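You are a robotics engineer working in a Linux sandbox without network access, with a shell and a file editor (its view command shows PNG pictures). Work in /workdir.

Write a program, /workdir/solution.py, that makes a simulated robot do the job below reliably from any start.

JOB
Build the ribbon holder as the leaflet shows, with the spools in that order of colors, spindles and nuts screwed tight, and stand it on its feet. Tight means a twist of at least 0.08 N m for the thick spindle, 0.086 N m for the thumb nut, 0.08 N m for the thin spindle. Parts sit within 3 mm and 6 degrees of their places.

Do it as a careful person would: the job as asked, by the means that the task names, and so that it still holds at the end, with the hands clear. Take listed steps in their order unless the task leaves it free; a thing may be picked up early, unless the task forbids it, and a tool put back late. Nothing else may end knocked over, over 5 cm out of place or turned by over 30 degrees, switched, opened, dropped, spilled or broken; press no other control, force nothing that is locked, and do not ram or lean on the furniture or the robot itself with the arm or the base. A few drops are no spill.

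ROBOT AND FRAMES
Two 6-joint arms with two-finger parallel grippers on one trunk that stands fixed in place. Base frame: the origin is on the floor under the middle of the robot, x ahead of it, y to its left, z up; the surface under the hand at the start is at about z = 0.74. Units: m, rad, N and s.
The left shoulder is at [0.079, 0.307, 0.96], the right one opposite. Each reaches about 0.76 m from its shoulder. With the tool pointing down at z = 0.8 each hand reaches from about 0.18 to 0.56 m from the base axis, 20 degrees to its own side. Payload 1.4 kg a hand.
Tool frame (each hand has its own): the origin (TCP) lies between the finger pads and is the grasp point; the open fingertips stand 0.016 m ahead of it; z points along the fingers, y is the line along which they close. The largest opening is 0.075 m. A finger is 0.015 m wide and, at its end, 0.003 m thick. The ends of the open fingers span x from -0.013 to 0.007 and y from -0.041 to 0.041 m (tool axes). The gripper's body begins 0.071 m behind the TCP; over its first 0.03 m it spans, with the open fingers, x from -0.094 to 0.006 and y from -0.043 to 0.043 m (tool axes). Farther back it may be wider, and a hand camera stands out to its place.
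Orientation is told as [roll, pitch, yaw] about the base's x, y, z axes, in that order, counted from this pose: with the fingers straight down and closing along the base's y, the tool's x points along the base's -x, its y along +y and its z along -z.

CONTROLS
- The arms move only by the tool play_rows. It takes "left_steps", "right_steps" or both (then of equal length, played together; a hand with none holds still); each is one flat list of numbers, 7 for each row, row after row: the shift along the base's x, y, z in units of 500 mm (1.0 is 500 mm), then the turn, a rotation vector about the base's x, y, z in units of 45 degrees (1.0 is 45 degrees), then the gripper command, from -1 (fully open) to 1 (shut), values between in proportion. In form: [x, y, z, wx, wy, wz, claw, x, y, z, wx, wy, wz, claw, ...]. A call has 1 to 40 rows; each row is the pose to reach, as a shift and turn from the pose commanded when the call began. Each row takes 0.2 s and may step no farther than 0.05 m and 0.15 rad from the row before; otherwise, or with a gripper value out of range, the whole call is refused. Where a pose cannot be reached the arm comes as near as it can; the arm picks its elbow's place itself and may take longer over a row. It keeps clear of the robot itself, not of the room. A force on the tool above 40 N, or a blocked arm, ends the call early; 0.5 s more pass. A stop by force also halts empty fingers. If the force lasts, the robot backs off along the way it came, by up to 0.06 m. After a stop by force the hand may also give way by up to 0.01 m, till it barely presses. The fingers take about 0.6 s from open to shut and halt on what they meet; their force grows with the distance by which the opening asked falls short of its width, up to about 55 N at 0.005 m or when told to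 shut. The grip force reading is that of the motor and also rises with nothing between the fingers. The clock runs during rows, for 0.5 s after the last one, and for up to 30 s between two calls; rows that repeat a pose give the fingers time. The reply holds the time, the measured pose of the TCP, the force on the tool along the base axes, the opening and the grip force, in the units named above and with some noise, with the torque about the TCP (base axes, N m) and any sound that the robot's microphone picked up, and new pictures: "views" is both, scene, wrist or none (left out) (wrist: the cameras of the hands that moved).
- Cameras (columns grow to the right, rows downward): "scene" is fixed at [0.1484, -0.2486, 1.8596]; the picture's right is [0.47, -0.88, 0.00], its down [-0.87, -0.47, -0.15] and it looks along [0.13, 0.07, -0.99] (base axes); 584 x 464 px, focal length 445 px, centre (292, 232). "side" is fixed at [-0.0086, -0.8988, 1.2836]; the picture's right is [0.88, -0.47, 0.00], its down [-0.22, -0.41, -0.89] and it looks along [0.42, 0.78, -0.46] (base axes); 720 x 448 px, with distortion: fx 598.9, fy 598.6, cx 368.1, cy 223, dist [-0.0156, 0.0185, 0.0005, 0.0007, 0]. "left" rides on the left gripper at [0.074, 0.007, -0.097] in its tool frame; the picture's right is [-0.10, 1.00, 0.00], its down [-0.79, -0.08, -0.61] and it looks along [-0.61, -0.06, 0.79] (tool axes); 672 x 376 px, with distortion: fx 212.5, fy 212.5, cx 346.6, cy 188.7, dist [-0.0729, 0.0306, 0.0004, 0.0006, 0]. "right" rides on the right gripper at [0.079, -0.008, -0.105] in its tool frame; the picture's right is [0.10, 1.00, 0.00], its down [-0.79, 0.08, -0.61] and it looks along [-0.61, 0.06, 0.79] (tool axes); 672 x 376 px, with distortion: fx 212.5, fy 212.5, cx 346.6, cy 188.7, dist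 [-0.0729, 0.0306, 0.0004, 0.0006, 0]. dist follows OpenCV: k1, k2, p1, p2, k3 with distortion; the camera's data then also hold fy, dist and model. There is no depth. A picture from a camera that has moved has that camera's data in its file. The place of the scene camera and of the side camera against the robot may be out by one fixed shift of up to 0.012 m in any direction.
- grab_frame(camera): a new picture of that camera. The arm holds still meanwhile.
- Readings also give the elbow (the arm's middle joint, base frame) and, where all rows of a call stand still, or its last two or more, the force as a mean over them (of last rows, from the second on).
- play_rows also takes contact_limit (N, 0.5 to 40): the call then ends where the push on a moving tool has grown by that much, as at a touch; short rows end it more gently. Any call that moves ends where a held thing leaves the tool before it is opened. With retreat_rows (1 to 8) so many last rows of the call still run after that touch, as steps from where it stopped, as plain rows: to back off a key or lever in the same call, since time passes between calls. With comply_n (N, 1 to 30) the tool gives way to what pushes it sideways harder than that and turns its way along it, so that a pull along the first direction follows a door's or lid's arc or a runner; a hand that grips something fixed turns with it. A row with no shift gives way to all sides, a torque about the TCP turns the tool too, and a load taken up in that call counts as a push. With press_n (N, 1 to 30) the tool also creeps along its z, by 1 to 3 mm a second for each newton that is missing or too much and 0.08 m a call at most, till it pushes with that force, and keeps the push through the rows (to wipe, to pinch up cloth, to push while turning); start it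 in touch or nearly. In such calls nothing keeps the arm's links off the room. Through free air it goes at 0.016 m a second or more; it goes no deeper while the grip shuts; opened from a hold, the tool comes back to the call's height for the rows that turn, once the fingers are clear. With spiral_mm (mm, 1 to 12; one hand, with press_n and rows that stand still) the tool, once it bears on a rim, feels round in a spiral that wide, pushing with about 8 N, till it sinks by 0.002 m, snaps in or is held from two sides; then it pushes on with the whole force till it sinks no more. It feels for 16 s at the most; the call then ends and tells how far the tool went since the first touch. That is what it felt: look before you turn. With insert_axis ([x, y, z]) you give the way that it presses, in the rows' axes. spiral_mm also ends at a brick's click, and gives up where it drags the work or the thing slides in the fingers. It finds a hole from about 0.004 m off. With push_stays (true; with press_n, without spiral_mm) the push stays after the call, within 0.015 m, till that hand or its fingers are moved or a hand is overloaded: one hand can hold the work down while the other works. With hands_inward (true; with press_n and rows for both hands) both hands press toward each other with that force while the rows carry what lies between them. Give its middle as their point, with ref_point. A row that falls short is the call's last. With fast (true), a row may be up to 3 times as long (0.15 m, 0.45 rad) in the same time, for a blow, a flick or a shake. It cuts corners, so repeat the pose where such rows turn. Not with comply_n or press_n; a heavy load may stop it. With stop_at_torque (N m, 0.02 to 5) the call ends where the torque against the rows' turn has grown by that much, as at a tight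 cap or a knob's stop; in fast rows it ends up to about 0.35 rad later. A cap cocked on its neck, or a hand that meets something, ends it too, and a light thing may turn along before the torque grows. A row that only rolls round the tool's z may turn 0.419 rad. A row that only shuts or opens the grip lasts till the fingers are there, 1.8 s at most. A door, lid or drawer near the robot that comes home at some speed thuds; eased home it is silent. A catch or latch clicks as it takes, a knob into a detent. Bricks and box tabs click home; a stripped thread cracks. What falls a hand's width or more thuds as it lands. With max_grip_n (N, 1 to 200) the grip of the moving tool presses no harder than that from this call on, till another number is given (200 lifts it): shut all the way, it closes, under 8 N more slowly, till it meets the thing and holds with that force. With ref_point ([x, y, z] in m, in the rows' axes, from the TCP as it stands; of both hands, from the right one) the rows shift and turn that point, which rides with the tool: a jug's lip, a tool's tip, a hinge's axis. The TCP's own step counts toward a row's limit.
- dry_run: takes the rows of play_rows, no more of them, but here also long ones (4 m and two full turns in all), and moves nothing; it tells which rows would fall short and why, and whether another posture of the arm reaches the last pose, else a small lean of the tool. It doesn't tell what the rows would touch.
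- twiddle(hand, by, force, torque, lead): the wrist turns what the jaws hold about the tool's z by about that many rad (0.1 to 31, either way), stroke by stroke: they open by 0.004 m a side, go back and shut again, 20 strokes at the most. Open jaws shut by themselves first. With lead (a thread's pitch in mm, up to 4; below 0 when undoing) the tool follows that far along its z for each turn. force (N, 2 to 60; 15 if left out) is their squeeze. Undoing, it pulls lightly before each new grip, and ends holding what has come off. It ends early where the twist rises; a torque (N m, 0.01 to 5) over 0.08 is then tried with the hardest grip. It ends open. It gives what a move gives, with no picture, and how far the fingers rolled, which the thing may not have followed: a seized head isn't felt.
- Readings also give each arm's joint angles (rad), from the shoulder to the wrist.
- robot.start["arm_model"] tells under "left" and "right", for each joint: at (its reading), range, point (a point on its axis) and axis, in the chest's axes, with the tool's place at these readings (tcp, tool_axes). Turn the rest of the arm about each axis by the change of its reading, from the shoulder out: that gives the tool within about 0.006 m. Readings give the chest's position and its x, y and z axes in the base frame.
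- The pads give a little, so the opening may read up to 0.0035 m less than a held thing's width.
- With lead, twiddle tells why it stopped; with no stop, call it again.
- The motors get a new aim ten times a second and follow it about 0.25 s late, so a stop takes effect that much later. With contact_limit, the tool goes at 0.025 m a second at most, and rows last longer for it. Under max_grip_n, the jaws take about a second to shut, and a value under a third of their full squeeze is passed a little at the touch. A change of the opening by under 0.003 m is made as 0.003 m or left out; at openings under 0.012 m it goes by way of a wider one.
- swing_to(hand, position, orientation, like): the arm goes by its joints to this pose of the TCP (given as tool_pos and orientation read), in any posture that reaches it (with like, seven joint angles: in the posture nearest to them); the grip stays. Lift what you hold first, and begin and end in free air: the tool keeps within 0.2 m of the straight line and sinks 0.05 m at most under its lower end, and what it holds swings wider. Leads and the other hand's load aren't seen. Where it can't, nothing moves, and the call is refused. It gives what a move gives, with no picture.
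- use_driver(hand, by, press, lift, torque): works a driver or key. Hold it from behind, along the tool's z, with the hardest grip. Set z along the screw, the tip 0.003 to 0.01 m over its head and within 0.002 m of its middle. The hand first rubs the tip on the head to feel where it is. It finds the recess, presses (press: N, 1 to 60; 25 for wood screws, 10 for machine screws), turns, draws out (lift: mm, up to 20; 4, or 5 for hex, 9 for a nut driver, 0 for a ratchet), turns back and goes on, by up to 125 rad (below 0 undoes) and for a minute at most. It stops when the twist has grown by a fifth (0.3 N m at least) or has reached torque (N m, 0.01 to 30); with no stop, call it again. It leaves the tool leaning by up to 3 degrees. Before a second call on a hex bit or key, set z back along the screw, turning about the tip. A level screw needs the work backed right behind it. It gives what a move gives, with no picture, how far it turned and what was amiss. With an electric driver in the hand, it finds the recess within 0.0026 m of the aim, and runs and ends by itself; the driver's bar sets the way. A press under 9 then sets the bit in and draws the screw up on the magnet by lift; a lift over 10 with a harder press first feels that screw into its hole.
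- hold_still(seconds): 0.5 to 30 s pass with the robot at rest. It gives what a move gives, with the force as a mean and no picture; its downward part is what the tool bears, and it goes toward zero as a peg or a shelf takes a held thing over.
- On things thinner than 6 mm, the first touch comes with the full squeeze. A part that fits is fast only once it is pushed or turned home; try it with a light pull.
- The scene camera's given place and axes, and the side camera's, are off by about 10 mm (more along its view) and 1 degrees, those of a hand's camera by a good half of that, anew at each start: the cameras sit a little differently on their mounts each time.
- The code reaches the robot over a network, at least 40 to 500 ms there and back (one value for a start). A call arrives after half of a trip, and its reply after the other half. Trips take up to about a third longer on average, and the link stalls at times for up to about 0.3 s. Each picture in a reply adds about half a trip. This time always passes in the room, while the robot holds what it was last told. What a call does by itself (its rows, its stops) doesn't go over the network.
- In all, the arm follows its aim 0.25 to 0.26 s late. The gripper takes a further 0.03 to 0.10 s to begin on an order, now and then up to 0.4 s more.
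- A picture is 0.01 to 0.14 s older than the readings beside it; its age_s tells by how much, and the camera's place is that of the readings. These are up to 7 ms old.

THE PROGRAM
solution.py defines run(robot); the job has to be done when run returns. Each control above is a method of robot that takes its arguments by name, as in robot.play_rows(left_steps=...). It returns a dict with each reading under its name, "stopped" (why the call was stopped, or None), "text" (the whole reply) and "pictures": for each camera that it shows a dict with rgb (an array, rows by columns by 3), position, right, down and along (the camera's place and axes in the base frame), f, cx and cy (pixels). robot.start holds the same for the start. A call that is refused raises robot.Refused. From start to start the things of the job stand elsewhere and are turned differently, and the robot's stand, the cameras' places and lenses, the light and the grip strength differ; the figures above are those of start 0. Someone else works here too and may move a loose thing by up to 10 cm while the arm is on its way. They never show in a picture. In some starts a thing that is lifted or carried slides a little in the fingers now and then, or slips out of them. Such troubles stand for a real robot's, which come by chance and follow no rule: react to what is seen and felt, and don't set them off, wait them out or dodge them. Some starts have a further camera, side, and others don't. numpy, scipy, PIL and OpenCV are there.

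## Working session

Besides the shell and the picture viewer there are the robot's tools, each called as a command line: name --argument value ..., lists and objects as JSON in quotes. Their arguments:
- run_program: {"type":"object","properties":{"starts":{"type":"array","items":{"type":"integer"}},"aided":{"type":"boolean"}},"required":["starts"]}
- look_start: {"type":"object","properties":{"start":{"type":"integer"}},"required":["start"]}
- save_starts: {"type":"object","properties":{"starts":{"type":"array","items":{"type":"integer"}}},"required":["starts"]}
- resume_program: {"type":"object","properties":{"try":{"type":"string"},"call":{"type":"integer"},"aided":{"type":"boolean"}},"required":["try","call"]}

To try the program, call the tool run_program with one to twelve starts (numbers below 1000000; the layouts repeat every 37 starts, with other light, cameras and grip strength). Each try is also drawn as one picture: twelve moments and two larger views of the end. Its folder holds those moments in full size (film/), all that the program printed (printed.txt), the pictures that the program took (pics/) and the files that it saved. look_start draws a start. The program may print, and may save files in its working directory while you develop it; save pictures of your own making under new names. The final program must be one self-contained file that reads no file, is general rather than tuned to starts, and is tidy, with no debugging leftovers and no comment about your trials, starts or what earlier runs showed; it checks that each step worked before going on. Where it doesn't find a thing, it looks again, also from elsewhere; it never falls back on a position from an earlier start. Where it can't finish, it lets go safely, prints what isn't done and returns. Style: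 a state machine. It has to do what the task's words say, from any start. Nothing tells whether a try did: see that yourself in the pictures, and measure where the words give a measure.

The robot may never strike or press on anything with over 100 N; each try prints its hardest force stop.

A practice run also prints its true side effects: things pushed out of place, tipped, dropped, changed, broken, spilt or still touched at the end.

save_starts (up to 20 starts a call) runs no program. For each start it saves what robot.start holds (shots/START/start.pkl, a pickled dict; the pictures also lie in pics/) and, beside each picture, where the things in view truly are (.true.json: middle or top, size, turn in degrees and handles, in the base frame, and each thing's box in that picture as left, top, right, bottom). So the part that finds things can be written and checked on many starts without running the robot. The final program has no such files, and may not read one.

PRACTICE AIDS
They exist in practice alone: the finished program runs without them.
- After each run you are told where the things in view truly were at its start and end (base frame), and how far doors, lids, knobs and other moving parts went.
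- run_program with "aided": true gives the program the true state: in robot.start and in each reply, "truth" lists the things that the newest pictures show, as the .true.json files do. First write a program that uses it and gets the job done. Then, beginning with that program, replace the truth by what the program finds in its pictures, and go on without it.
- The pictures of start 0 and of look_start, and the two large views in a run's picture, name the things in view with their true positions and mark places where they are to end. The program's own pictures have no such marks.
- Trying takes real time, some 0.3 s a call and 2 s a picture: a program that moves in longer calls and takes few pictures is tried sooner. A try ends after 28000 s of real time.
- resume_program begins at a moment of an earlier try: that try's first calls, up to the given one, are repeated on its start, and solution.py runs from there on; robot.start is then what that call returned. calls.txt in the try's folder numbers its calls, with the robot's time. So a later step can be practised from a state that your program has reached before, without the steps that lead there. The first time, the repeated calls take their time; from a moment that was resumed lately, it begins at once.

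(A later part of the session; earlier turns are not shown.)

```bash
cd /workdir; cat src/p1_geometry.py src/p2_arm.py
```

```text
"""Builds the ribbon holder of the leaflet with two arms and their hand cameras.

The arms' readings are some degrees off, so the program first calibrates each
arm from its own pictures of the spools. Every part is then located again
just before it is handled, measured in the fingers, and checked once it is in
place. The steps of the job are the states of the machine in class Job.
"""

import collections
import functools
import heapq
import itertools
import math

import cv2
import numpy as np
from scipy.spatial import ConvexHull
from scipy.spatial.distance import cdist
from scipy.spatial.transform import Rotation

# ---------------------------------------------------------------------------
# Geometry
# ---------------------------------------------------------------------------

UP = np.array([0.0, 0.0, 1.0])
TOOL_DOWN = np.diag([-1.0, 1.0, -1.0])


class Trouble(Exception):
    """A step did not come out as it should."""


def unit(vector):
    vector = np.asarray(vector, float)
    return vector / (np.linalg.norm(vector, axis=-1, keepdims=True) + 1e-12)


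def span(vector):
    """Length of a vector's horizontal part."""
    return math.hypot(vector[0], vector[1])


def wrap(angle):
    return (angle + math.pi) % (2 * math.pi) - math.pi


def heading(angle):
    return np.array([math.cos(angle), math.sin(angle), 0.0])


def bearing(vector):
    return math.atan2(vector[1], vector[0])


def angle_between(first, second):
    return math.acos(float(np.clip(unit(first) @ unit(second), -1, 1)))


def turn(vector):
    """Rotation matrix of a rotation vector."""
    return cv2.Rodrigues(np.asarray(vector, float))[0]


def turn_vector(matrix):
    return Rotation.from_matrix(matrix).as_rotvec()


def turn_between(first, second):
    """The least rotation that takes one direction to another."""
    return turn(unit(np.cross(first, second)) * angle_between(first, second))


def about(axis, angles):
    """Rotation matrices about a coordinate axis, for an array of angles."""
    angles = np.asarray(angles, float)
    i, j = (axis + 1) % 3, (axis + 2) % 3
    out = np.zeros(angles.shape + (3, 3))
    out[..., axis, axis] = 1
    out[..., i, i] = out[..., j, j] = np.cos(angles)
    out[..., j, i] = np.sin(angles)
    out[..., i, j] = -out[..., j, i]
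    return out


class Pose:
    """A rigid frame: its origin p and its axes, the columns of R."""

    def __init__(self, p=(0, 0, 0), R=None):
        self.p = np.array(p, float)
        self.R = np.eye(3) if R is None else np.array(R, float)

    def __call__(self, points):
        return np.asarray(points, float) @ self.R.T + self.p

    def __matmul__(self, other):
        return Pose(self(other.p), self.R @ other.R)

    def inverse(self):
        return Pose(-self.R.T @ self.p, self.R.T)

    def shifted(self, shift):
        return Pose(self.p + shift, self.R)

    def turned(self, rotation, centre=None):
        centre = self.p if centre is None else centre
        return Pose(centre + rotation @ (self.p - centre), rotation @ self.R)

    def backed(self, distance):
        return self.shifted(-distance * self.axis)

    def toward(self, other, part):
        rotation = turn(part * turn_vector(other.R @ self.R.T))
        return Pose(self.p + part * (other.p - self.p), rotation @ self.R)

    @property
    def axis(self):
        return self.R[:, 2]

    @property
    def yaw(self):
        return bearing(self.R[:, 0])


# ---------------------------------------------------------------------------
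# Kinematics. Joints: base, shoulder, elbow, wrist pitch, wrist yaw, roll.
# ---------------------------------------------------------------------------

ROOT = {"left": np.array([0.06, 0.3, 0.96]), "right": np.array([0.06, -0.3, 0.96])}
SHOULDER_OUT, UPPER_ARM, WRIST_LINK = 0.02, 0.264, 0.074
FOREARM, FOREARM_BEND = math.hypot(0.245, 0.06), math.atan2(0.06, 0.245)
HUB_TO_TCP = np.array([0.044, 0.0, 0.1663])
LOWEST_JOINTS = np.array([-2.2, -1.0, 0.55, -1.48, -1.48, -2.0])
HIGHEST_JOINTS = np.array([2.2, 2.0, 2.7, 1.48, 1.48, 2.0])


def chain(hand, joints):
    """Shoulder, elbow, wrist, hub and TCP, and the tool's axes, for joint vectors."""
    base, shoulder, elbow, wrist, yaw, roll = np.moveaxis(np.asarray(joints, float), -1, 0)
    plane = about(2, base)
    pitch = shoulder + elbow + wrist
    points = [ROOT[hand] + SHOULDER_OUT * plane[..., 0]]
    for length, slope in ((UPPER_ARM, shoulder),
                          (FOREARM, shoulder + elbow - FOREARM_BEND), (WRIST_LINK, pitch)):
        points.append(points[-1] + length * (plane @ about(1, slope))[..., 2])
    axes = plane @ about(1, pitch - math.pi) @ about(0, -yaw) @ TOOL_DOWN @ about(2, roll)
    points.append(points[-1] + axes @ HUB_TO_TCP)
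    return points, axes


def forward(hand, joints):
    points, axes = chain(hand, joints)
    return Pose(points[-1], axes)


def inverse(hand, pose):
    """Joint vector for a tool pose; beyond reach the elbow comes out straight."""
    x, y, z = pose.p - pose.R @ HUB_TO_TCP - ROOT[hand]
    base = math.atan2(y, x)
    axes = about(2, -base) @ pose.R
    yaw = -math.asin(min(1.0, max(-1.0, axes[1, 2])))
    pitch = math.atan2(-axes[0, 2], -axes[2, 2]) + math.pi
    rest = (about(1, pitch - math.pi) @ about(0, -yaw) @ TOOL_DOWN).T @ axes
    out = math.hypot(x, y) - SHOULDER_OUT - WRIST_LINK * math.sin(pitch)
    up = z - WRIST_LINK * math.cos(pitch)
    cosine = (out * out + up * up - UPPER_ARM ** 2 - FOREARM ** 2) / (2 * UPPER_ARM * FOREARM)
    bend = math.acos(min(1.0, max(-1.0, cosine)))
    shoulder = math.atan2(out, up) - math.atan2(
        FOREARM * math.sin(bend), UPPER_ARM + FOREARM * math.cos(bend))
    elbow = bend + FOREARM_BEND
    return np.array([base, shoulder, elbow, pitch - shoulder - elbow, yaw,
                     math.atan2(rest[1, 0], rest[0, 0])])


def joint_room(joints):
    """How far the joint nearest to an end of its working range is from it."""
    return float(np.min(np.minimum(joints - LOWEST_JOINTS, HIGHEST_JOINTS - joints)))


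def gravity_load(joints):
    """Rough torque of the arm's own weight on each joint."""
    points, axes = chain("right", joints)
    plane = about(2, joints[..., 0])
    yaw_axis = (plane @ about(1, joints[..., 1:4].sum(-1)))[..., 0]
    masses = [(mass, (near + far) / 2)
              for mass, near, far in zip((1.2, 1.0, 0.65), points, points[1:])]
    masses.append((0.9, points[3] + 0.035 * axes[..., 2]))
    load = np.zeros(joints.shape)
    for joint, axis in enumerate((plane[..., 1],) * 3 + (yaw_axis,), 1):
        for mass, centre in masses[joint - 1:]:
            lever = centre - points[joint - 1]
            load[..., joint] += 9.81 * mass * (
                lever[..., 0] * axis[..., 1] - lever[..., 1] * axis[..., 0])
    return load


def joint_errors(errors, joints):
    """True minus read joint angles: an offset, sag under load, and play."""
    offset, sag, play = errors
    load = gravity_load(joints + offset)
    return offset + sag * load + play * np.tanh(load / 0.1)


def read_pose(reply, hand):
    axes = Rotation.from_euler("xyz", reply[hand + "_orientation"]).as_matrix() @ TOOL_DOWN
    return Pose(reply[hand + "_tool_pos"], axes)

# ---------------------------------------------------------------------------
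# Arms
# ---------------------------------------------------------------------------

WIDEST = 0.075
# Per joint: the size of a shake that frees it, and how far it trails a steady motion.
FRICTION = np.array([0.007, 0.028, -0.018, 0.016, 0.012, 0.012])
LAG = np.array([0.005, 0.023, 0.014, 0.011, 0.01, 0.01])
RESTING = np.array([0.0, 0.0, 1.5, 1.3, 0.0, 0.0])


class Link:
    """The robot, with its newest readings."""

    def __init__(self, robot):
        self.robot = robot
        self.reply = robot.start

    def call(self, name, **arguments):
        try:
            reply = getattr(self.robot, name)(**arguments)
        except self.robot.Refused as refusal:
            raise Trouble(f"{name} was refused: {refusal}") from refusal
        if "left_tool_pos" in reply:
            self.reply = reply
        return reply


class Arm:
    """One arm: its calibration, and moves to true poses.

    Rows count from the pose last commanded, which the readings don't give;
    `aim` is the running estimate of it. Friction holds the joints short of
    the aim, so exact moves end in a fading shake that frees them.
    """

    def __init__(self, link, hand):
        self.link, self.hand = link, hand
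        self.aim = read_pose(link.reply, hand)
        self.aim_known = False
        self.claw = -1.0
        self.errors = np.zeros((3, 6))
        picture = link.reply["pictures"][hand]
        axes = np.column_stack([picture["right"], picture["down"], picture["along"]])
        camera = Pose(picture["position"], Rotation.from_matrix(axes).as_matrix())
        self.given_mount = self.mount = self.aim.inverse() @ camera
        self.load = self.held = None

    def reading(self, name):
        return np.array(self.link.reply[f"{self.hand}_{name}"])

    @property
    def opening(self):
        return float(self.reading("gripper_width"))

    @property
    def joints(self):
        return inverse(self.hand, read_pose(self.link.reply, self.hand))

    @property
    def aimed_joints(self):
        return inverse(self.hand, self.aim)

    @property
    def pose(self):
        return self.true_pose(self.joints)

    def true_pose(self, joints):
        return forward(self.hand, joints + joint_errors(self.errors, joints))

    def solve(self, pose):
        """The joint readings at which the tool truly has this pose."""
        true = inverse(self.hand, pose)
        joints = true - self.errors[0]
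        for _ in range(2):
            joints = true - joint_errors(self.errors, joints)
        return joints

    def play(self, rows, **options):
        """Plays joint vectors as one call; returns why it stopped, if it did."""
        steps, turned = [], np.zeros(3)
        for joints in rows:
            pose = forward(self.hand, joints)
            shortest = turn_vector(pose.R @ self.aim.R.T)
            turned = min(shortest, shortest - 2 * math.pi * unit(shortest),
                         key=lambda vector: np.linalg.norm(vector - turned))
            steps += [*(pose.p - self.aim.p) / 0.5, *turned / (math.pi / 4), self.claw]
        reply = self.link.call(
            "play_rows", **{self.hand + "_steps": [float(x) for x in steps]}, **options)
        self.aim = pose
        if reply["stopped"] or "out of reach" in reply["text"]:
            self.lose_aim()
        return reply["stopped"]

    def lose_aim(self):
        self.aim, self.aim_known = read_pose(self.link.reply, self.hand), False

    def playable(self, rows, step=0.048):
        """Whether each row is near enough to the one before it."""
        points, axes = chain(self.hand, rows)
        moved = np.linalg.norm(np.diff(points[-1], axis=0), axis=1)
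        traces = np.einsum("nij,nij->n", axes[1:], axes[:-1])
        return moved.max() < step and traces.min() > 1 + 2 * math.cos(0.145)

    def rows_to(self, start, goal, step=0.04):
        """Joint vectors from start to goal, spaced within the limits of a row."""
        for count in itertools.count(1):
            rows = np.linspace(start, goal, count + 1)
            if self.playable(rows, step):
                return list(rows[1:])

    def follow(self, stations, step=0.04):
        """Goes through free air by way of these joint vectors."""
        rows = []
        for start, goal in zip([self.aimed_joints, *stations], stations):
            rows += self.rows_to(start, goal, step)
        for first in range(0, len(rows), 22):
            stopped = self.play(rows[first:first + 22])
            if stopped:
                raise Trouble(f"the {self.hand} arm was stopped: {stopped}")

    def shake(self, path, fading=10, free=True, **options):
        """Follows joint vectors with a shake that fades out at the last of them.

        Where the hand ends `free` of contact, its readings correct the aim.
        """
        middles = np.array([self.aimed_joints, *path, *[path[-1]] * (fading + 1)])
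        sizes = np.array([0, 1.3, *[2.5] * (len(path) - 1), *np.linspace(2.5, 0.8, fading), 0])
        signs = (-1.0) ** np.arange(len(sizes))
        for most in np.arange(2.5, 0, -0.1):
            rows = middles + np.outer(np.minimum(sizes, most) * signs, FRICTION)
            if self.playable(rows):
                break
        rows = rows[1:]
        for first in range(0, len(rows), 40):
            stopped = self.play(rows[first:first + 40], **options)
            if stopped:
                raise Trouble(f"the {self.hand} arm was stopped: {stopped}")
        if free:
            reached = read_pose(self.link.reply, self.hand)
            trust = np.clip(np.linalg.norm(reached.p - self.aim.p) / 0.005, 0.35, 1.0)
            self.aim = self.aim.toward(reached, trust if self.aim_known else 1.0)
            self.aim_known = True

    def line(self, goal, step):
        """Joint vectors along the straight way from the pose aimed at to another."""
        start = self.true_pose(self.aimed_joints)
        length = max(np.linalg.norm(goal.p - start.p),
                     0.15 * np.linalg.norm(turn_vector(goal.R @ start.R.T)))
        count = max(1, math.ceil(length / step))
        return [self.solve(start.toward(goal, part / count)) for part in range(1, count + 1)]

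    def slide(self, goal, step=0.005, **options):
        """Goes straight to a pose, shaking on the way so as to keep to the line."""
        self.shake(self.line(goal, step), **options)

    def settle(self, goal, within=0.0015):
        """Comes to rest at a pose close by, in free air."""
        for _ in range(3):
            self.slide(goal, 0.01)
            if span(self.pose.p - goal.p) < within:
                return

    def sweep(self, poses, **options):
        """Moves steadily through poses, with each joint led by what it would trail."""
        rows = np.array([self.solve(pose) for pose in poses])
        led = rows + LAG * np.tanh(np.gradient(rows, axis=0) / 0.002)
        return self.play([*self.rows_to(self.aimed_joints, led[0]), *led[1:], rows[-1]], **options)

    def look(self):
        """The picture of the last call, if it took one, or else a new one."""
        pictures = self.link.reply.get("pictures") or {}
        if self.hand not in pictures:
            pictures = self.link.call("grab_frame", camera=self.hand)["pictures"]
        return View(self, pictures[self.hand])

    def set_opening(self, opening, **options):
        self.claw = float(np.clip(1 - 2 * opening / WIDEST, -1, 1))
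        self.play([self.aimed_joints], **options)

    def grip(self, thing, force):
        """Shuts the fingers on a thing and checks that it is between them."""
        self.set_opening(0.0, max_grip_n=force)
        for _ in range(2):
            if self.opening > thing.width + 0.002:
                self.play([self.aimed_joints] * 3)
        if not self.holds(thing):
            raise Trouble(f"the fingers missed the {thing.name}")

    def holds(self, thing):
        return self.claw > 0.99 and thing.width - 0.0045 < self.opening < thing.width + 0.003

    def take_up(self, thing, held):
        self.load, self.held, self.aim_known = thing, held, False

    def let_go(self, room):
        """Opens the fingers by some room on each side of the load."""
        thing, self.load = self.load, None
        thing.pose, self.aim_known = self.pose @ self.held, False
        self.set_opening(thing.width + 2 * room)
```

```bash
cd /workdir; cat src/p3_shapes.py src/p4_vision.py
```

```text
# ---------------------------------------------------------------------------
# Shapes of the parts and of the hand
# ---------------------------------------------------------------------------


def circle(radius, height, centre=(0, 0), count=32, brighter=0):
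    """Edge samples round a level circle: point, tangent, and whether it is signed.

    `brighter` is 1 where the outside is whiter, -1 the inside, 0 if unknown.
    """
    angles = np.arange(count) * 2 * math.pi / count
    out = np.column_stack([np.cos(angles), np.sin(angles), np.zeros(count)])
    return np.column_stack([radius * out + (*centre, height),
                            np.cross(UP, out) * (brighter or 1), np.full(count, abs(brighter))])


def segment(start, end, spacing=0.004):
    start, end = np.asarray(start, float), np.asarray(end, float)
    count = max(1, round(np.linalg.norm(end - start) / spacing))
    points = start + (np.arange(count)[:, None] + 0.5) / count * (end - start)
    return np.column_stack([points, np.tile(unit(end - start), (count, 1)), np.zeros(count)])


class Solid:
    """The convex hull of some points, for tests of distance and of sight."""

    def __init__(self, corners):
        self.corners = np.array(corners, float)
        self.hull = ConvexHull(self.corners)
        planes = np.unique(self.hull.equations.round(6), axis=0)
        self.normals, self.offsets = planes[:, :3], planes[:, 3]
        self.middle = self.corners.mean(0)
        self.reach = np.linalg.norm(self.corners - self.middle, axis=1).max()

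    @functools.lru_cache(maxsize=64)
    def skin(self, spacing):
        """Points spread over the surface, the corners among them."""
        shares = np.linspace(0, 1, 2 + int(4 * self.reach / spacing))
        mixes = np.array([(a, b, 1 - a - b) for a in shares for b in shares if a + b < 1.001])
        points = (mixes @ self.corners[self.hull.simplices]).reshape(-1, 3)
        kept = np.unique((points / spacing).round(), axis=0, return_index=True)[1]
        return np.vstack([self.corners, points[kept]])

    def distance(self, points):
        return (points @ self.normals.T + self.offsets).max(-1)

    def hides(self, eye, points, grown):
        """Which lines of sight from the eye pass through the solid."""
        at_eye = self.normals @ eye + self.offsets - grown
        at_point = points @ self.normals.T + self.offsets - grown
        crossing = at_eye / (at_eye - at_point + 1e-12)
        enters = np.where(at_eye > 0, np.where(at_point > 0, 2, crossing), 0).max(-1)
        leaves = np.where((at_eye <= 0) & (at_point > 0), crossing, 1).min(-1)
        return enters < leaves

    def edges(self, eye):
        return np.zeros((0, 7))


def box(low, high):
    return Solid(list(itertools.product(*zip(low, high))))


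class Cylinder(Solid):
    """Stands along z; `rims` are the heights at which an end's edge shows."""

    def __init__(self, radius, low, high, centre=(0, 0), rims=()):
        super().__init__(np.vstack([circle(radius, z, centre, 20)[:, :3] for z in (low, high)]))
        self.radius, self.low, self.high = radius, low, high
        self.centre, self.rims = np.array(centre, float), rims

    def edges(self, eye):
        away = eye[:2] - self.centre
        half = math.acos(min(1.0, self.radius / (span(away) + 1e-9)))
        lines = [circle(self.radius, z, self.centre, 8 + int(1500 * self.radius)) for z in self.rims]
        for side in (-1, 1) if half else ():
            x, y = self.centre + self.radius * heading(bearing(away) + side * half)[:2]
            lines.append(segment((x, y, self.low + 0.002), (x, y, self.high - 0.002)))
        return np.vstack(lines + [super().edges(eye)])


class Plate(Solid):
    """A flat piece with a convex outline, which runs counterclockwise."""

    def __init__(self, outline, low, high):
        super().__init__([(x, y, z) for x, y in outline for z in (low, high)])
        self.outline, self.low, self.high = np.array(outline), low, high

    def edges(self, eye):
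        """The outline as the eye sees it."""
        lines = []
        near, far = (self.high, self.low) if eye[2] > self.low else (self.low, self.high)
        for start, end in zip(self.outline, np.roll(self.outline, -1, axis=0)):
            along, to_eye = end - start, eye[:2] - start
            side_shows = along[0] * to_eye[1] < along[1] * to_eye[0]
            for z in (near, far) if side_shows else (near,):
                lines.append(segment((*start, z), (*end, z), 0.005))
        return np.vstack(lines)


class Thing:
    """Something in the room: solids and face markings in its own frame.

    A part also has the `width` at which it is gripped, and a round one the
    level `tips` down to which the fingers reach along its side.
    """

    def __init__(self, name, solids, marks=(), pose=None):
        self.name, self.solids, self.pose = name, list(solids), pose
        self.marks = np.vstack([np.zeros((0, 7)), *marks])
        self.plain_solids = []

    @property
    def all_solids(self):
        return self.solids + self.plain_solids

    def edges(self, eye):
        """Edge samples that the thing itself doesn't hide from an eye in its frame."""
        edges = np.vstack([self.marks] + [solid.edges(eye) for solid in self.solids])
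        for solid in self.solids:
            edges = edges[~solid.hides(eye, edges[:, :3], -0.0005)]
        for solid in self.plain_solids:
            edges = edges[~solid.hides(eye, edges[:, :3], 0.0015)]
        return edges


TABLE, BOARD = 0.74, 0.749
PANEL, BODY, STUD = 0.012, 0.104, 0.024
HOLE = {"thick": (0.008, -0.04), "thin": (0.008, 0.04), "rail": (-0.03, 0.0)}
ROD_RADIUS = {"thick": 0.011, "thin": 0.007, "rail": 0.007}
ROD_FOOT = {"thick": (0.005, 0.01), "thin": (0.003, 0.01), "rail": (0.004, 0.0105)}
NUT_RADIUS, NUT_HEIGHT = 0.014, 0.016
# Radii of the bore, the inner and outer edge of the coloured ring and the rim; height.
BROAD, NARROW = (0.012, 0.0164, 0.0248, 0.028, 0.033), (0.008, 0.0124, 0.0218, 0.025, 0.02)
# Each ribbon's colour as a share of the spool's white, and its spool's size.
SPOOLS = {
    "pink": ((1.01, 0.73, 0.89), NARROW), "orange": ((0.94, 0.56, 0.29), NARROW),
    "teal": ((0.28, 0.66, 0.71), NARROW), "blue": ((0.29, 0.43, 0.76), NARROW),
    "purple": ((0.49, 0.36, 0.68), NARROW), "red": ((0.75, 0.29, 0.29), BROAD),
    "yellow": ((1.0, 0.9, 0.37), BROAD), "green": ((0.34, 0.58, 0.39), BROAD),
}
NUTS = ("nut 1", "nut 2")
LOOSE = (*SPOOLS, *NUTS)


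def make_spool(name, size, pose=None):
    """The frame's origin is the middle of the upper face."""
    _, inner, outer, rim, height = size
    spool = Thing(name, [Solid(Cylinder(rim, -height, 0).corners)],
                  [circle(inner, 0, brighter=-1), circle(outer, 0, brighter=1)], pose)
    spool.size, spool.height = size, height
    spool.width, spool.tips = 2 * rim, max(-0.018, 0.006 - height)
    return spool


def make_nut(name, pose=None):
    """The frame's origin is the middle of the upper face."""
    head = Cylinder(NUT_RADIUS - 0.0002, -0.008, 0, rims=(0,))
    nut = Thing(name, [head, Solid(Cylinder(0.008, -NUT_HEIGHT, -0.008).corners)],
                [circle(0.003, 0, count=12, brighter=1)], pose)
    nut.height, nut.width, nut.tips = NUT_HEIGHT, 2 * NUT_RADIUS, -0.012
    return nut


def panel_outline():
    """The straight edge, the foot, is at x = -0.045."""
    half = [(-0.045, -0.088)] + [
        (0.02 + 0.025 * math.sin(a), -0.0535 - 0.025 * math.cos(a))
        for a in np.linspace(0.15, math.pi / 2, 6)]
    return half + [(x, -y) for x, y in reversed(half)]


def make_panel(name, pose=None):
    """The frame's origin is the middle of the face with the holes in view."""
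    radii = {"thick": 0.0035, "thin": 0.0035, "rail": 0.0042}
    if name == "threaded panel":
        radii.update(thick=0.008, thin=0.006)
    marks = [circle(radius, z, HOLE[hole], 12) for hole, radius in radii.items() for z in (0, -PANEL)]
    panel = Thing(name, [Plate(panel_outline(), -PANEL, 0)], marks, pose)
    panel.width, panel.stud_free = PANEL, []
    return panel


def rod_solids(name, centre=(0, 0)):
    """A spindle or the rail, standing on the lower end of its body; the edges are chamfered."""
    shoulder = BODY - 0.0015
    radius, tip = (0.0037, BODY + 0.0095) if name == "rail" else (0.003, BODY + STUD - 0.0007)
    return [Cylinder(ROD_RADIUS[name], 0, shoulder, centre, rims=(0.0005, shoulder)),
            Cylinder(radius, BODY, tip, centre, rims=(tip,))]


def make_rod(name, pose=None):
    radius, length = ROD_FOOT[name]
    rod = Thing(name, rod_solids(name), pose=pose)
    rod.plain_solids.append(Cylinder(radius, -length, -0.002))
    rod.width, rod.tips = 2 * ROD_RADIUS[name], BODY - 0.02
    return rod


# A finger's corners, with y counted outward from its inner face.
FINGER = np.array([(0.007, 0, 0.016), (0.007, 0.003, 0.016), (-0.013, 0, 0.016),
                   (-0.013, 0.003, 0.016), (0.006, 0, -0.071), (0.006, 0.018, -0.06),
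                   (-0.09, 0, -0.06), (-0.09, 0.018, -0.06), (-0.09, 0, -0.071)])
FINGERS = {side: Solid(FINGER * (1, side, 1)) for side in (-1, 1)}
PALM = box((-0.094, -0.045, -0.101), (0.006, 0.045, -0.069))

# ---------------------------------------------------------------------------
# Vision
# ---------------------------------------------------------------------------


# A thing lies level, or leans on one of the board's edges.
LEANS = ((0, 0, 0), (0, 0.33, 0), (0, -0.33, 0), (0.33, 0, 0), (-0.33, 0, 0))


def sample(image, pixels):
    """Interpolates an image at an array of pixel positions."""
    flat = pixels.reshape(-1, 2).astype(np.float32)
    padded = np.pad(flat, ((0, -len(flat) % 256 or 256), (0, 0))).reshape(-1, 256, 2)
    values = cv2.remap(image, padded, None, cv2.INTER_LINEAR, borderMode=cv2.BORDER_REPLICATE)
    return values.reshape(-1, *image.shape[2:])[:len(flat)].reshape(
        pixels.shape[:-1] + image.shape[2:])


class View:
    """A picture of a hand's camera, with the state of the arm that took it."""

    def __init__(self, arm, picture):
        self.arm, self.joints, self.opening = arm, arm.joints, arm.opening
        self.rgb = np.ascontiguousarray(picture["rgb"], np.uint8)
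        self.focal = np.array([picture["f"], picture.get("fy", picture["f"])])
        self.centre = np.array([picture["cx"], picture["cy"]])
        self.distortion = picture.get("dist", np.zeros(5))
        self.marks = {}
        self.place()

    def place(self):
        """Puts the camera where the arm's calibration now has it."""
        self.tool = self.arm.true_pose(self.joints)
        self.camera = self.tool @ self.arm.mount

    def project(self, points):
        local = (points - self.camera.p) @ self.camera.R
        depth = np.maximum(local[..., 2], 0.2 * np.abs(local[..., :2]).max(-1) + 1e-6)
        x, y = local[..., 0] / depth, local[..., 1] / depth
        k1, k2, p1, p2, k3 = self.distortion
        r2 = x * x + y * y
        gain = 1 + r2 * (k1 + r2 * (k2 + r2 * k3))
        return self.centre + self.focal * np.stack([
            x * gain + 2 * p1 * x * y + p2 * (r2 + 2 * x * x),
            y * gain + 2 * p2 * x * y + p1 * (r2 + 2 * y * y)], -1)

    def rays(self, pixels):
        """Directions of pixels in the camera's frame."""
        matrix = np.diag([*self.focal, 1.0])
        matrix[:2, 2] = self.centre
        flat = cv2.undistortPoints(np.array(pixels, float).reshape(-1, 1, 2), matrix,
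                                   np.array(self.distortion))[:, 0]
        return unit(np.column_stack([flat, np.ones(len(flat))]))

    def hand_solids(self):
        return [(self.tool, PALM)] + [
            (self.tool.shifted(side * self.opening / 2 * self.tool.R[:, 1]), finger)
            for side, finger in FINGERS.items()]

    def shows(self, points, others=()):
        """Which points are in the picture and not behind the hand or other things."""
        pixels = self.project(points)
        seen = ((pixels > 4) & (pixels < np.array(self.rgb.shape[1::-1]) - 5)).all(-1)
        screens = [(pose, solid, 0.002) for pose, solid in self.hand_solids()]
        screens += [(thing.pose, solid, 0.001) for thing in others for solid in thing.all_solids]
        for pose, solid, grown in screens:
            local = pose.inverse()
            seen &= ~solid.hides(local(self.camera.p), local(points), grown)
        return seen

    def outline(self, thing, pose, others=()):
        """Visible edge samples of a thing: points, normals in the picture, signedness."""
        edges = thing.edges(pose.inverse()(self.camera.p))
        edges = edges[self.shows(pose(edges[:, :3]), others)]
        points = pose(edges[:, :3])
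        along = unit(self.project(points + 1e-4 * edges[:, 3:6] @ pose.R.T) - self.project(points))
        return points, along[:, ::-1] * (-1, 1), edges[:, 6] > 0

    @functools.lru_cache(maxsize=4)
    def smooth(self):
        return cv2.GaussianBlur(self.rgb.astype(np.float32), (0, 0), 0.6)

    @functools.lru_cache(maxsize=4)
    def grain(self):
        """Per pixel, the doubled direction of the edge there; short where it is faint."""
        image = np.sqrt(cv2.GaussianBlur(self.rgb.astype(np.float32), (0, 0), 1.1) + 4)
        dx, dy = (cv2.Sobel(image, -1, *order, scale=1 / 8) for order in ((1, 0), (0, 1)))
        xx, yy, xy = (dx * dx).sum(2), (dy * dy).sum(2), (dx * dy).sum(2)
        return np.dstack([xx - yy, 2 * xy]) / (xx + yy + 0.25 ** 2)[..., None]

    def warmth(self, others=()):
        """Per pixel, how much more red than blue there is; NaN where the table is hidden."""
        image = np.log(self.smooth() + 8)
        warmth = image[..., 0] - image[..., 2]
        hidden = np.pad(np.zeros(np.array(warmth.shape) - 2, np.uint8), 1, constant_values=1)
        screens = [(thing.pose, solid) for thing in others for solid in thing.all_solids]
        for pose, solid in self.hand_solids() + screens:
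            corners = pose(solid.corners)
            if ((corners - self.camera.p) @ self.camera.axis).max() > 0:
                hull = cv2.convexHull(self.project(corners).round().astype(np.int32))
                cv2.fillConvexPoly(hidden, hull, 1)
        hidden = cv2.dilate(hidden, np.ones((7, 7), np.uint8)) > 0
        return np.where(hidden, np.nan, warmth - np.percentile(warmth[~hidden], 35))

    def edge_offsets(self, pixels, normals, signed, reach):
        """How far along its normal the edge nearest each pixel lies, and how strong it is."""
        steps = np.arange(-round(2 * reach) - 2, round(2 * reach) + 3) / 2
        line = pixels[:, None] + steps[:, None] * normals[:, None]
        along = (normals[:, ::-1] * (-1, 1))[:, None]
        profile = sum(sample(self.smooth(), line + k * along) for k in (-1, 0, 1)) / 3
        whiteness = profile.min(2)
        slope = np.where(signed[:, None], 1.7 * (whiteness[:, 2:] - whiteness[:, :-2]),
                         np.linalg.norm(profile[:, 2:] - profile[:, :-2], axis=2))
        before, middle, after = slope[:, :-2], slope[:, 1:-1], slope[:, 2:]
        peaks = np.where((middle >= before) & (middle > after), middle.clip(0), 0)
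        best = (np.sqrt(peaks) * np.exp(-0.5 * (steps[2:-2] / reach) ** 2)).argmax(1)
        at = np.arange(len(best)), best
        bend = np.maximum(2 * middle[at] - before[at] - after[at], 1e-6)
        return steps[2:-2][best] + np.clip(0.25 * (after[at] - before[at]) / bend, -0.5, 0.5), peaks[at]

    def flatten(self, height, radius, cell):
        """The level plane at a height as seen from above: its points and their colours."""
        ticks = np.arange(-radius, radius, cell)
        x, y = np.meshgrid(ticks + self.camera.p[0], ticks + self.camera.p[1])
        points = np.dstack([x, y, np.full_like(x, height)])
        return points, sample(self.smooth(), self.project(points))


def nudged(pose, step, axes):
    """A pose after a small shift and turn, both given in some axes."""
    return Pose(pose.p + axes @ step[:3], turn(axes @ step[3:]) @ pose.R)


def fit(thing, views, start, spread, others=(), axes=np.eye(3), reaches=(3, 2, 1.5, 1.5)):
    """Lays a thing's edges on those of the pictures.

    `spread` is how far its pose may be from `start`: three shifts and three
    turns in `axes`. Returns the pose, the share of its visible edges that
    were met, and their number.
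    """
    step, spread = np.zeros(6), np.array(spread, float) + 1e-7
    for reach in reaches:
        pose = nudged(start, step, axes)
        slopes, offsets, weights = [np.zeros((0, 6))], [], []
        for view in views:
            points, normals, signed = view.outline(thing, pose, others)
            if not len(points):
                continue
            pixels = view.project(points)
            offset, strength = view.edge_offsets(pixels, normals, signed, reach)
            moves = [np.broadcast_to(axis, points.shape) for axis in axes.T]
            moves += [np.cross(axis, points - pose.p) for axis in axes.T]
            moved = view.project(points + 1e-5 * np.array(moves))
            slopes.append(((moved - pixels) * normals).sum(2).T / 1e-5)
            offsets += list(offset)
            weights += list(strength ** 2 / (strength ** 2 + 6.0 ** 2))
        if len(offsets) < 12:
            return start, 0.0, len(offsets)
        slopes, offsets, weights = np.vstack(slopes), np.array(offsets), np.array(weights)
        change = np.zeros(6)
        for scale in (1.5, 0.8, 0.4, 0.25, 0.25):
            trust = weights / (1 + ((offsets - slopes @ change) / (scale * reach)) ** 2)
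            change = np.linalg.solve(
                slopes.T @ (slopes * trust[:, None]) + np.diag(spread ** -2),
                slopes.T @ (trust * offsets) - step / spread ** 2)
        step = step + change
    met = (np.abs(offsets - slopes @ change) < 0.8) & (weights > 0.4)
    return nudged(start, step, axes), float(met.mean()), len(met)


def search(thing, views, starts, shifts, others=()):
    """The pose, among shifts of some poses, at which a thing's edges match best."""
    best = (-1.0, starts[0])
    for start in starts:
        total, count = np.zeros(len(shifts)), 0
        for view in views:
            points, normals, _ = view.outline(thing, start, others)
            every = max(1, len(points) // 60)
            points, (nx, ny) = points[::every], normals[::every].T
            doubled = np.column_stack([nx * nx - ny * ny, 2 * nx * ny])
            for first in range(0, len(shifts), 2000) if len(points) else ():
                pixels = view.project(shifts[first:first + 2000, None] + points)
                total[first:first + 2000] += (sample(view.grain(), pixels) * doubled).sum((1, 2))
            count += len(points)
        score = total.max() / (count + 10)
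        if score > best[0]:
            best = score, start.shifted(shifts[total.argmax()])
    return best[1], float(best[0])


def grid(cell, *reaches, axes=np.eye(3)):
    """Shifts that fill a box, which reaches so far along each of the axes."""
    ticks = [cell * np.arange(-round(reach / cell), round(reach / cell) + 1)
             for reach in (*reaches, 0, 0)[:3]]
    return np.stack(np.meshgrid(*ticks), -1).reshape(-1, 3) @ axes.T


def ring_colour(view, spool, pose):
    """Name of the ribbon colour on a spool's face, if it is one."""
    bore, inner, outer, _, _ = spool.size
    rings = [pose(circle(radius, 0)[:, :3]) for radius in ((inner + outer) / 2, (bore + inner) / 2)]
    seen = view.shows(rings[0]) & view.shows(rings[1])
    if seen.sum() < 8:
        return None
    colour, white = (np.median(sample(view.smooth(), view.project(ring[seen])), 0) for ring in rings)
    distance = np.linalg.norm(pose.p - view.camera.p)
    misses = {}
    for name, (share, _) in SPOOLS.items():
        # From afar, blur mixes the ribbon's colour and the dark bore into the white.
        for mixed in np.linspace(0, min(0.85, 1.8 * distance), 7):
            ratio = np.log(np.array(share) / (1 - mixed + mixed * np.array(share)))
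            miss = np.log((colour + 1) / (white + 1)) - ratio
            misses[name, mixed] = np.linalg.norm(miss - 0.6 * miss.mean()) / np.linalg.norm(ratio)
    name, mixed = min(misses, key=misses.get)
    return name if misses[name, mixed] < 0.33 else None


def fit_spool(view, spool, start, others=()):
    """A spool's pose from the rings on its face in one picture, with the share met."""
    scale = view.focal[0] / np.linalg.norm(start.p - view.camera.p)
    reaches = [max(1.2, scale * reach) for reach in (0.003, 0.002, 0.0015, 0.001)]
    pose, met, count = fit(spool, [view], start, (0.03,) * 3 + (0.3, 0.3, 0), others,
                           start.R, reaches)
    return pose, met * min(1.0, count / 36)


def spot_spools(view):
    """The spools that a picture shows lying about: colour -> pose of the upper face."""
    cell = 0.0015
    points, colours = view.flatten(BOARD + 0.025, 0.42, cell)
    whiteness = np.log(colours.min(2) + 15)
    radii = cell * np.hypot(*np.meshgrid(np.arange(-22, 23), np.arange(-22, 23)))
    match = 0
    for size, scale in itertools.product((NARROW, BROAD), (0.88, 1.0, 1.13)):
        bore, inner, outer, rim = scale * np.array(size[:4])
        white = ((radii > bore) & (radii < inner)) | ((radii > outer) & (radii < rim))
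        face = cv2.GaussianBlur(white.astype(np.float32), (0, 0), 0.9)
        mask = ((radii > bore + 0.8 * cell) & (radii < rim - cell / 2)).astype(np.float32)
        face = (face - face[mask > 0].mean()) * mask
        mean, square = (cv2.filter2D(x, -1, mask / mask.sum()) for x in (whiteness, whiteness ** 2))
        spread = np.sqrt(np.maximum(square - mean ** 2, 0) + 0.04 ** 2)
        match = np.maximum(match, cv2.filter2D(whiteness, -1, face) / spread
                           / np.linalg.norm(face) / math.sqrt(mask.sum()))
    peaks = (match > 0.3) & (match == cv2.dilate(match, np.ones((21, 21), np.uint8)))
    places = points[peaks][np.argsort(-match[peaks])]
    found = {}
    for place in places[view.shows(places)][:30]:
        best, level = (0.7, None, None), {}
        for tilt, size in itertools.product(LEANS, (NARROW, BROAD)):
            if any(tilt) and (best[1] or level[size] < 0.25):
                continue
            spool = make_spool("spool", size)
            sight = place - view.camera.p
            start = Pose(view.camera.p + sight * (BOARD + size[4] - view.camera.p[2]) / sight[2],
                         turn(tilt))
            pose, met = fit_spool(view, spool, start)
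            level.setdefault(size, met)
            name = ring_colour(view, spool, pose) if met > best[0] else None
            if name and SPOOLS[name][1] is size and abs(pose.p[2] - start.p[2]) < 0.05:
                best = met, name, pose
        if best[1] and best[1] not in found:
            found[best[1]] = best[2]
    return found


MAP_CELL = 0.003
MAP = np.stack(np.meshgrid(np.arange(0.12, 0.85, MAP_CELL), np.arange(-0.78, 0.7, MAP_CELL),
                           indexing="ij"), -1)


def warmth_map(views, heights, others=()):
    """The warmth of colour that the pictures agree on over the table, at some heights."""
    layers = []
    for view in views:
        warmth = view.warmth(others)
        for height in heights:
            points = np.dstack([MAP, np.full(MAP.shape[:2], height)])
            near = np.linalg.norm(points - view.camera.p, axis=2) < 0.6
            layers.append(np.where(near, sample(warmth, view.project(points)), np.nan))
    layers = np.sort(layers, axis=0)
    counts = np.isfinite(layers).sum(0)
    return np.nan_to_num(np.take_along_axis(layers, (0.4 * counts).astype(int)[None], 0)[0])


def footprints(warmth, solids, height, yaws, rim=0.012):
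    """Where a map is warm within a cut through some solids and not around it.

    Yields level poses with their contrast, the best first.
    """
    middle = np.mean([solid.middle for solid in solids], 0) * (1, 1, 0)
    reach = max(span(solid.middle - middle) + solid.reach for solid in solids) + rim
    offsets = grid(MAP_CELL, reach, reach)
    side = round(math.sqrt(len(offsets)))
    contrasts = []
    for yaw in yaws:
        points = offsets @ about(2, yaw) + middle + height * UP
        gaps = np.min([solid.distance(points) for solid in solids], 0).reshape(side, side).T
        inside, around = gaps < 0, (gaps > MAP_CELL) & (gaps < MAP_CELL + rim)
        contrasts.append(cv2.filter2D(warmth, -1, inside / inside.sum() - around / around.sum()))
    best, turns = np.max(contrasts, 0), np.argmax(contrasts, 0)
    peaks = best == cv2.dilate(best, np.ones((15, 15), np.uint8))
    for at in sorted(zip(*np.nonzero(peaks & (best > 0.05))), key=lambda at: -best[at]):
        axes = about(2, yaws[turns[at]])
        yield Pose(np.append(MAP[at], 0) - axes @ middle, axes), float(best[at])
```

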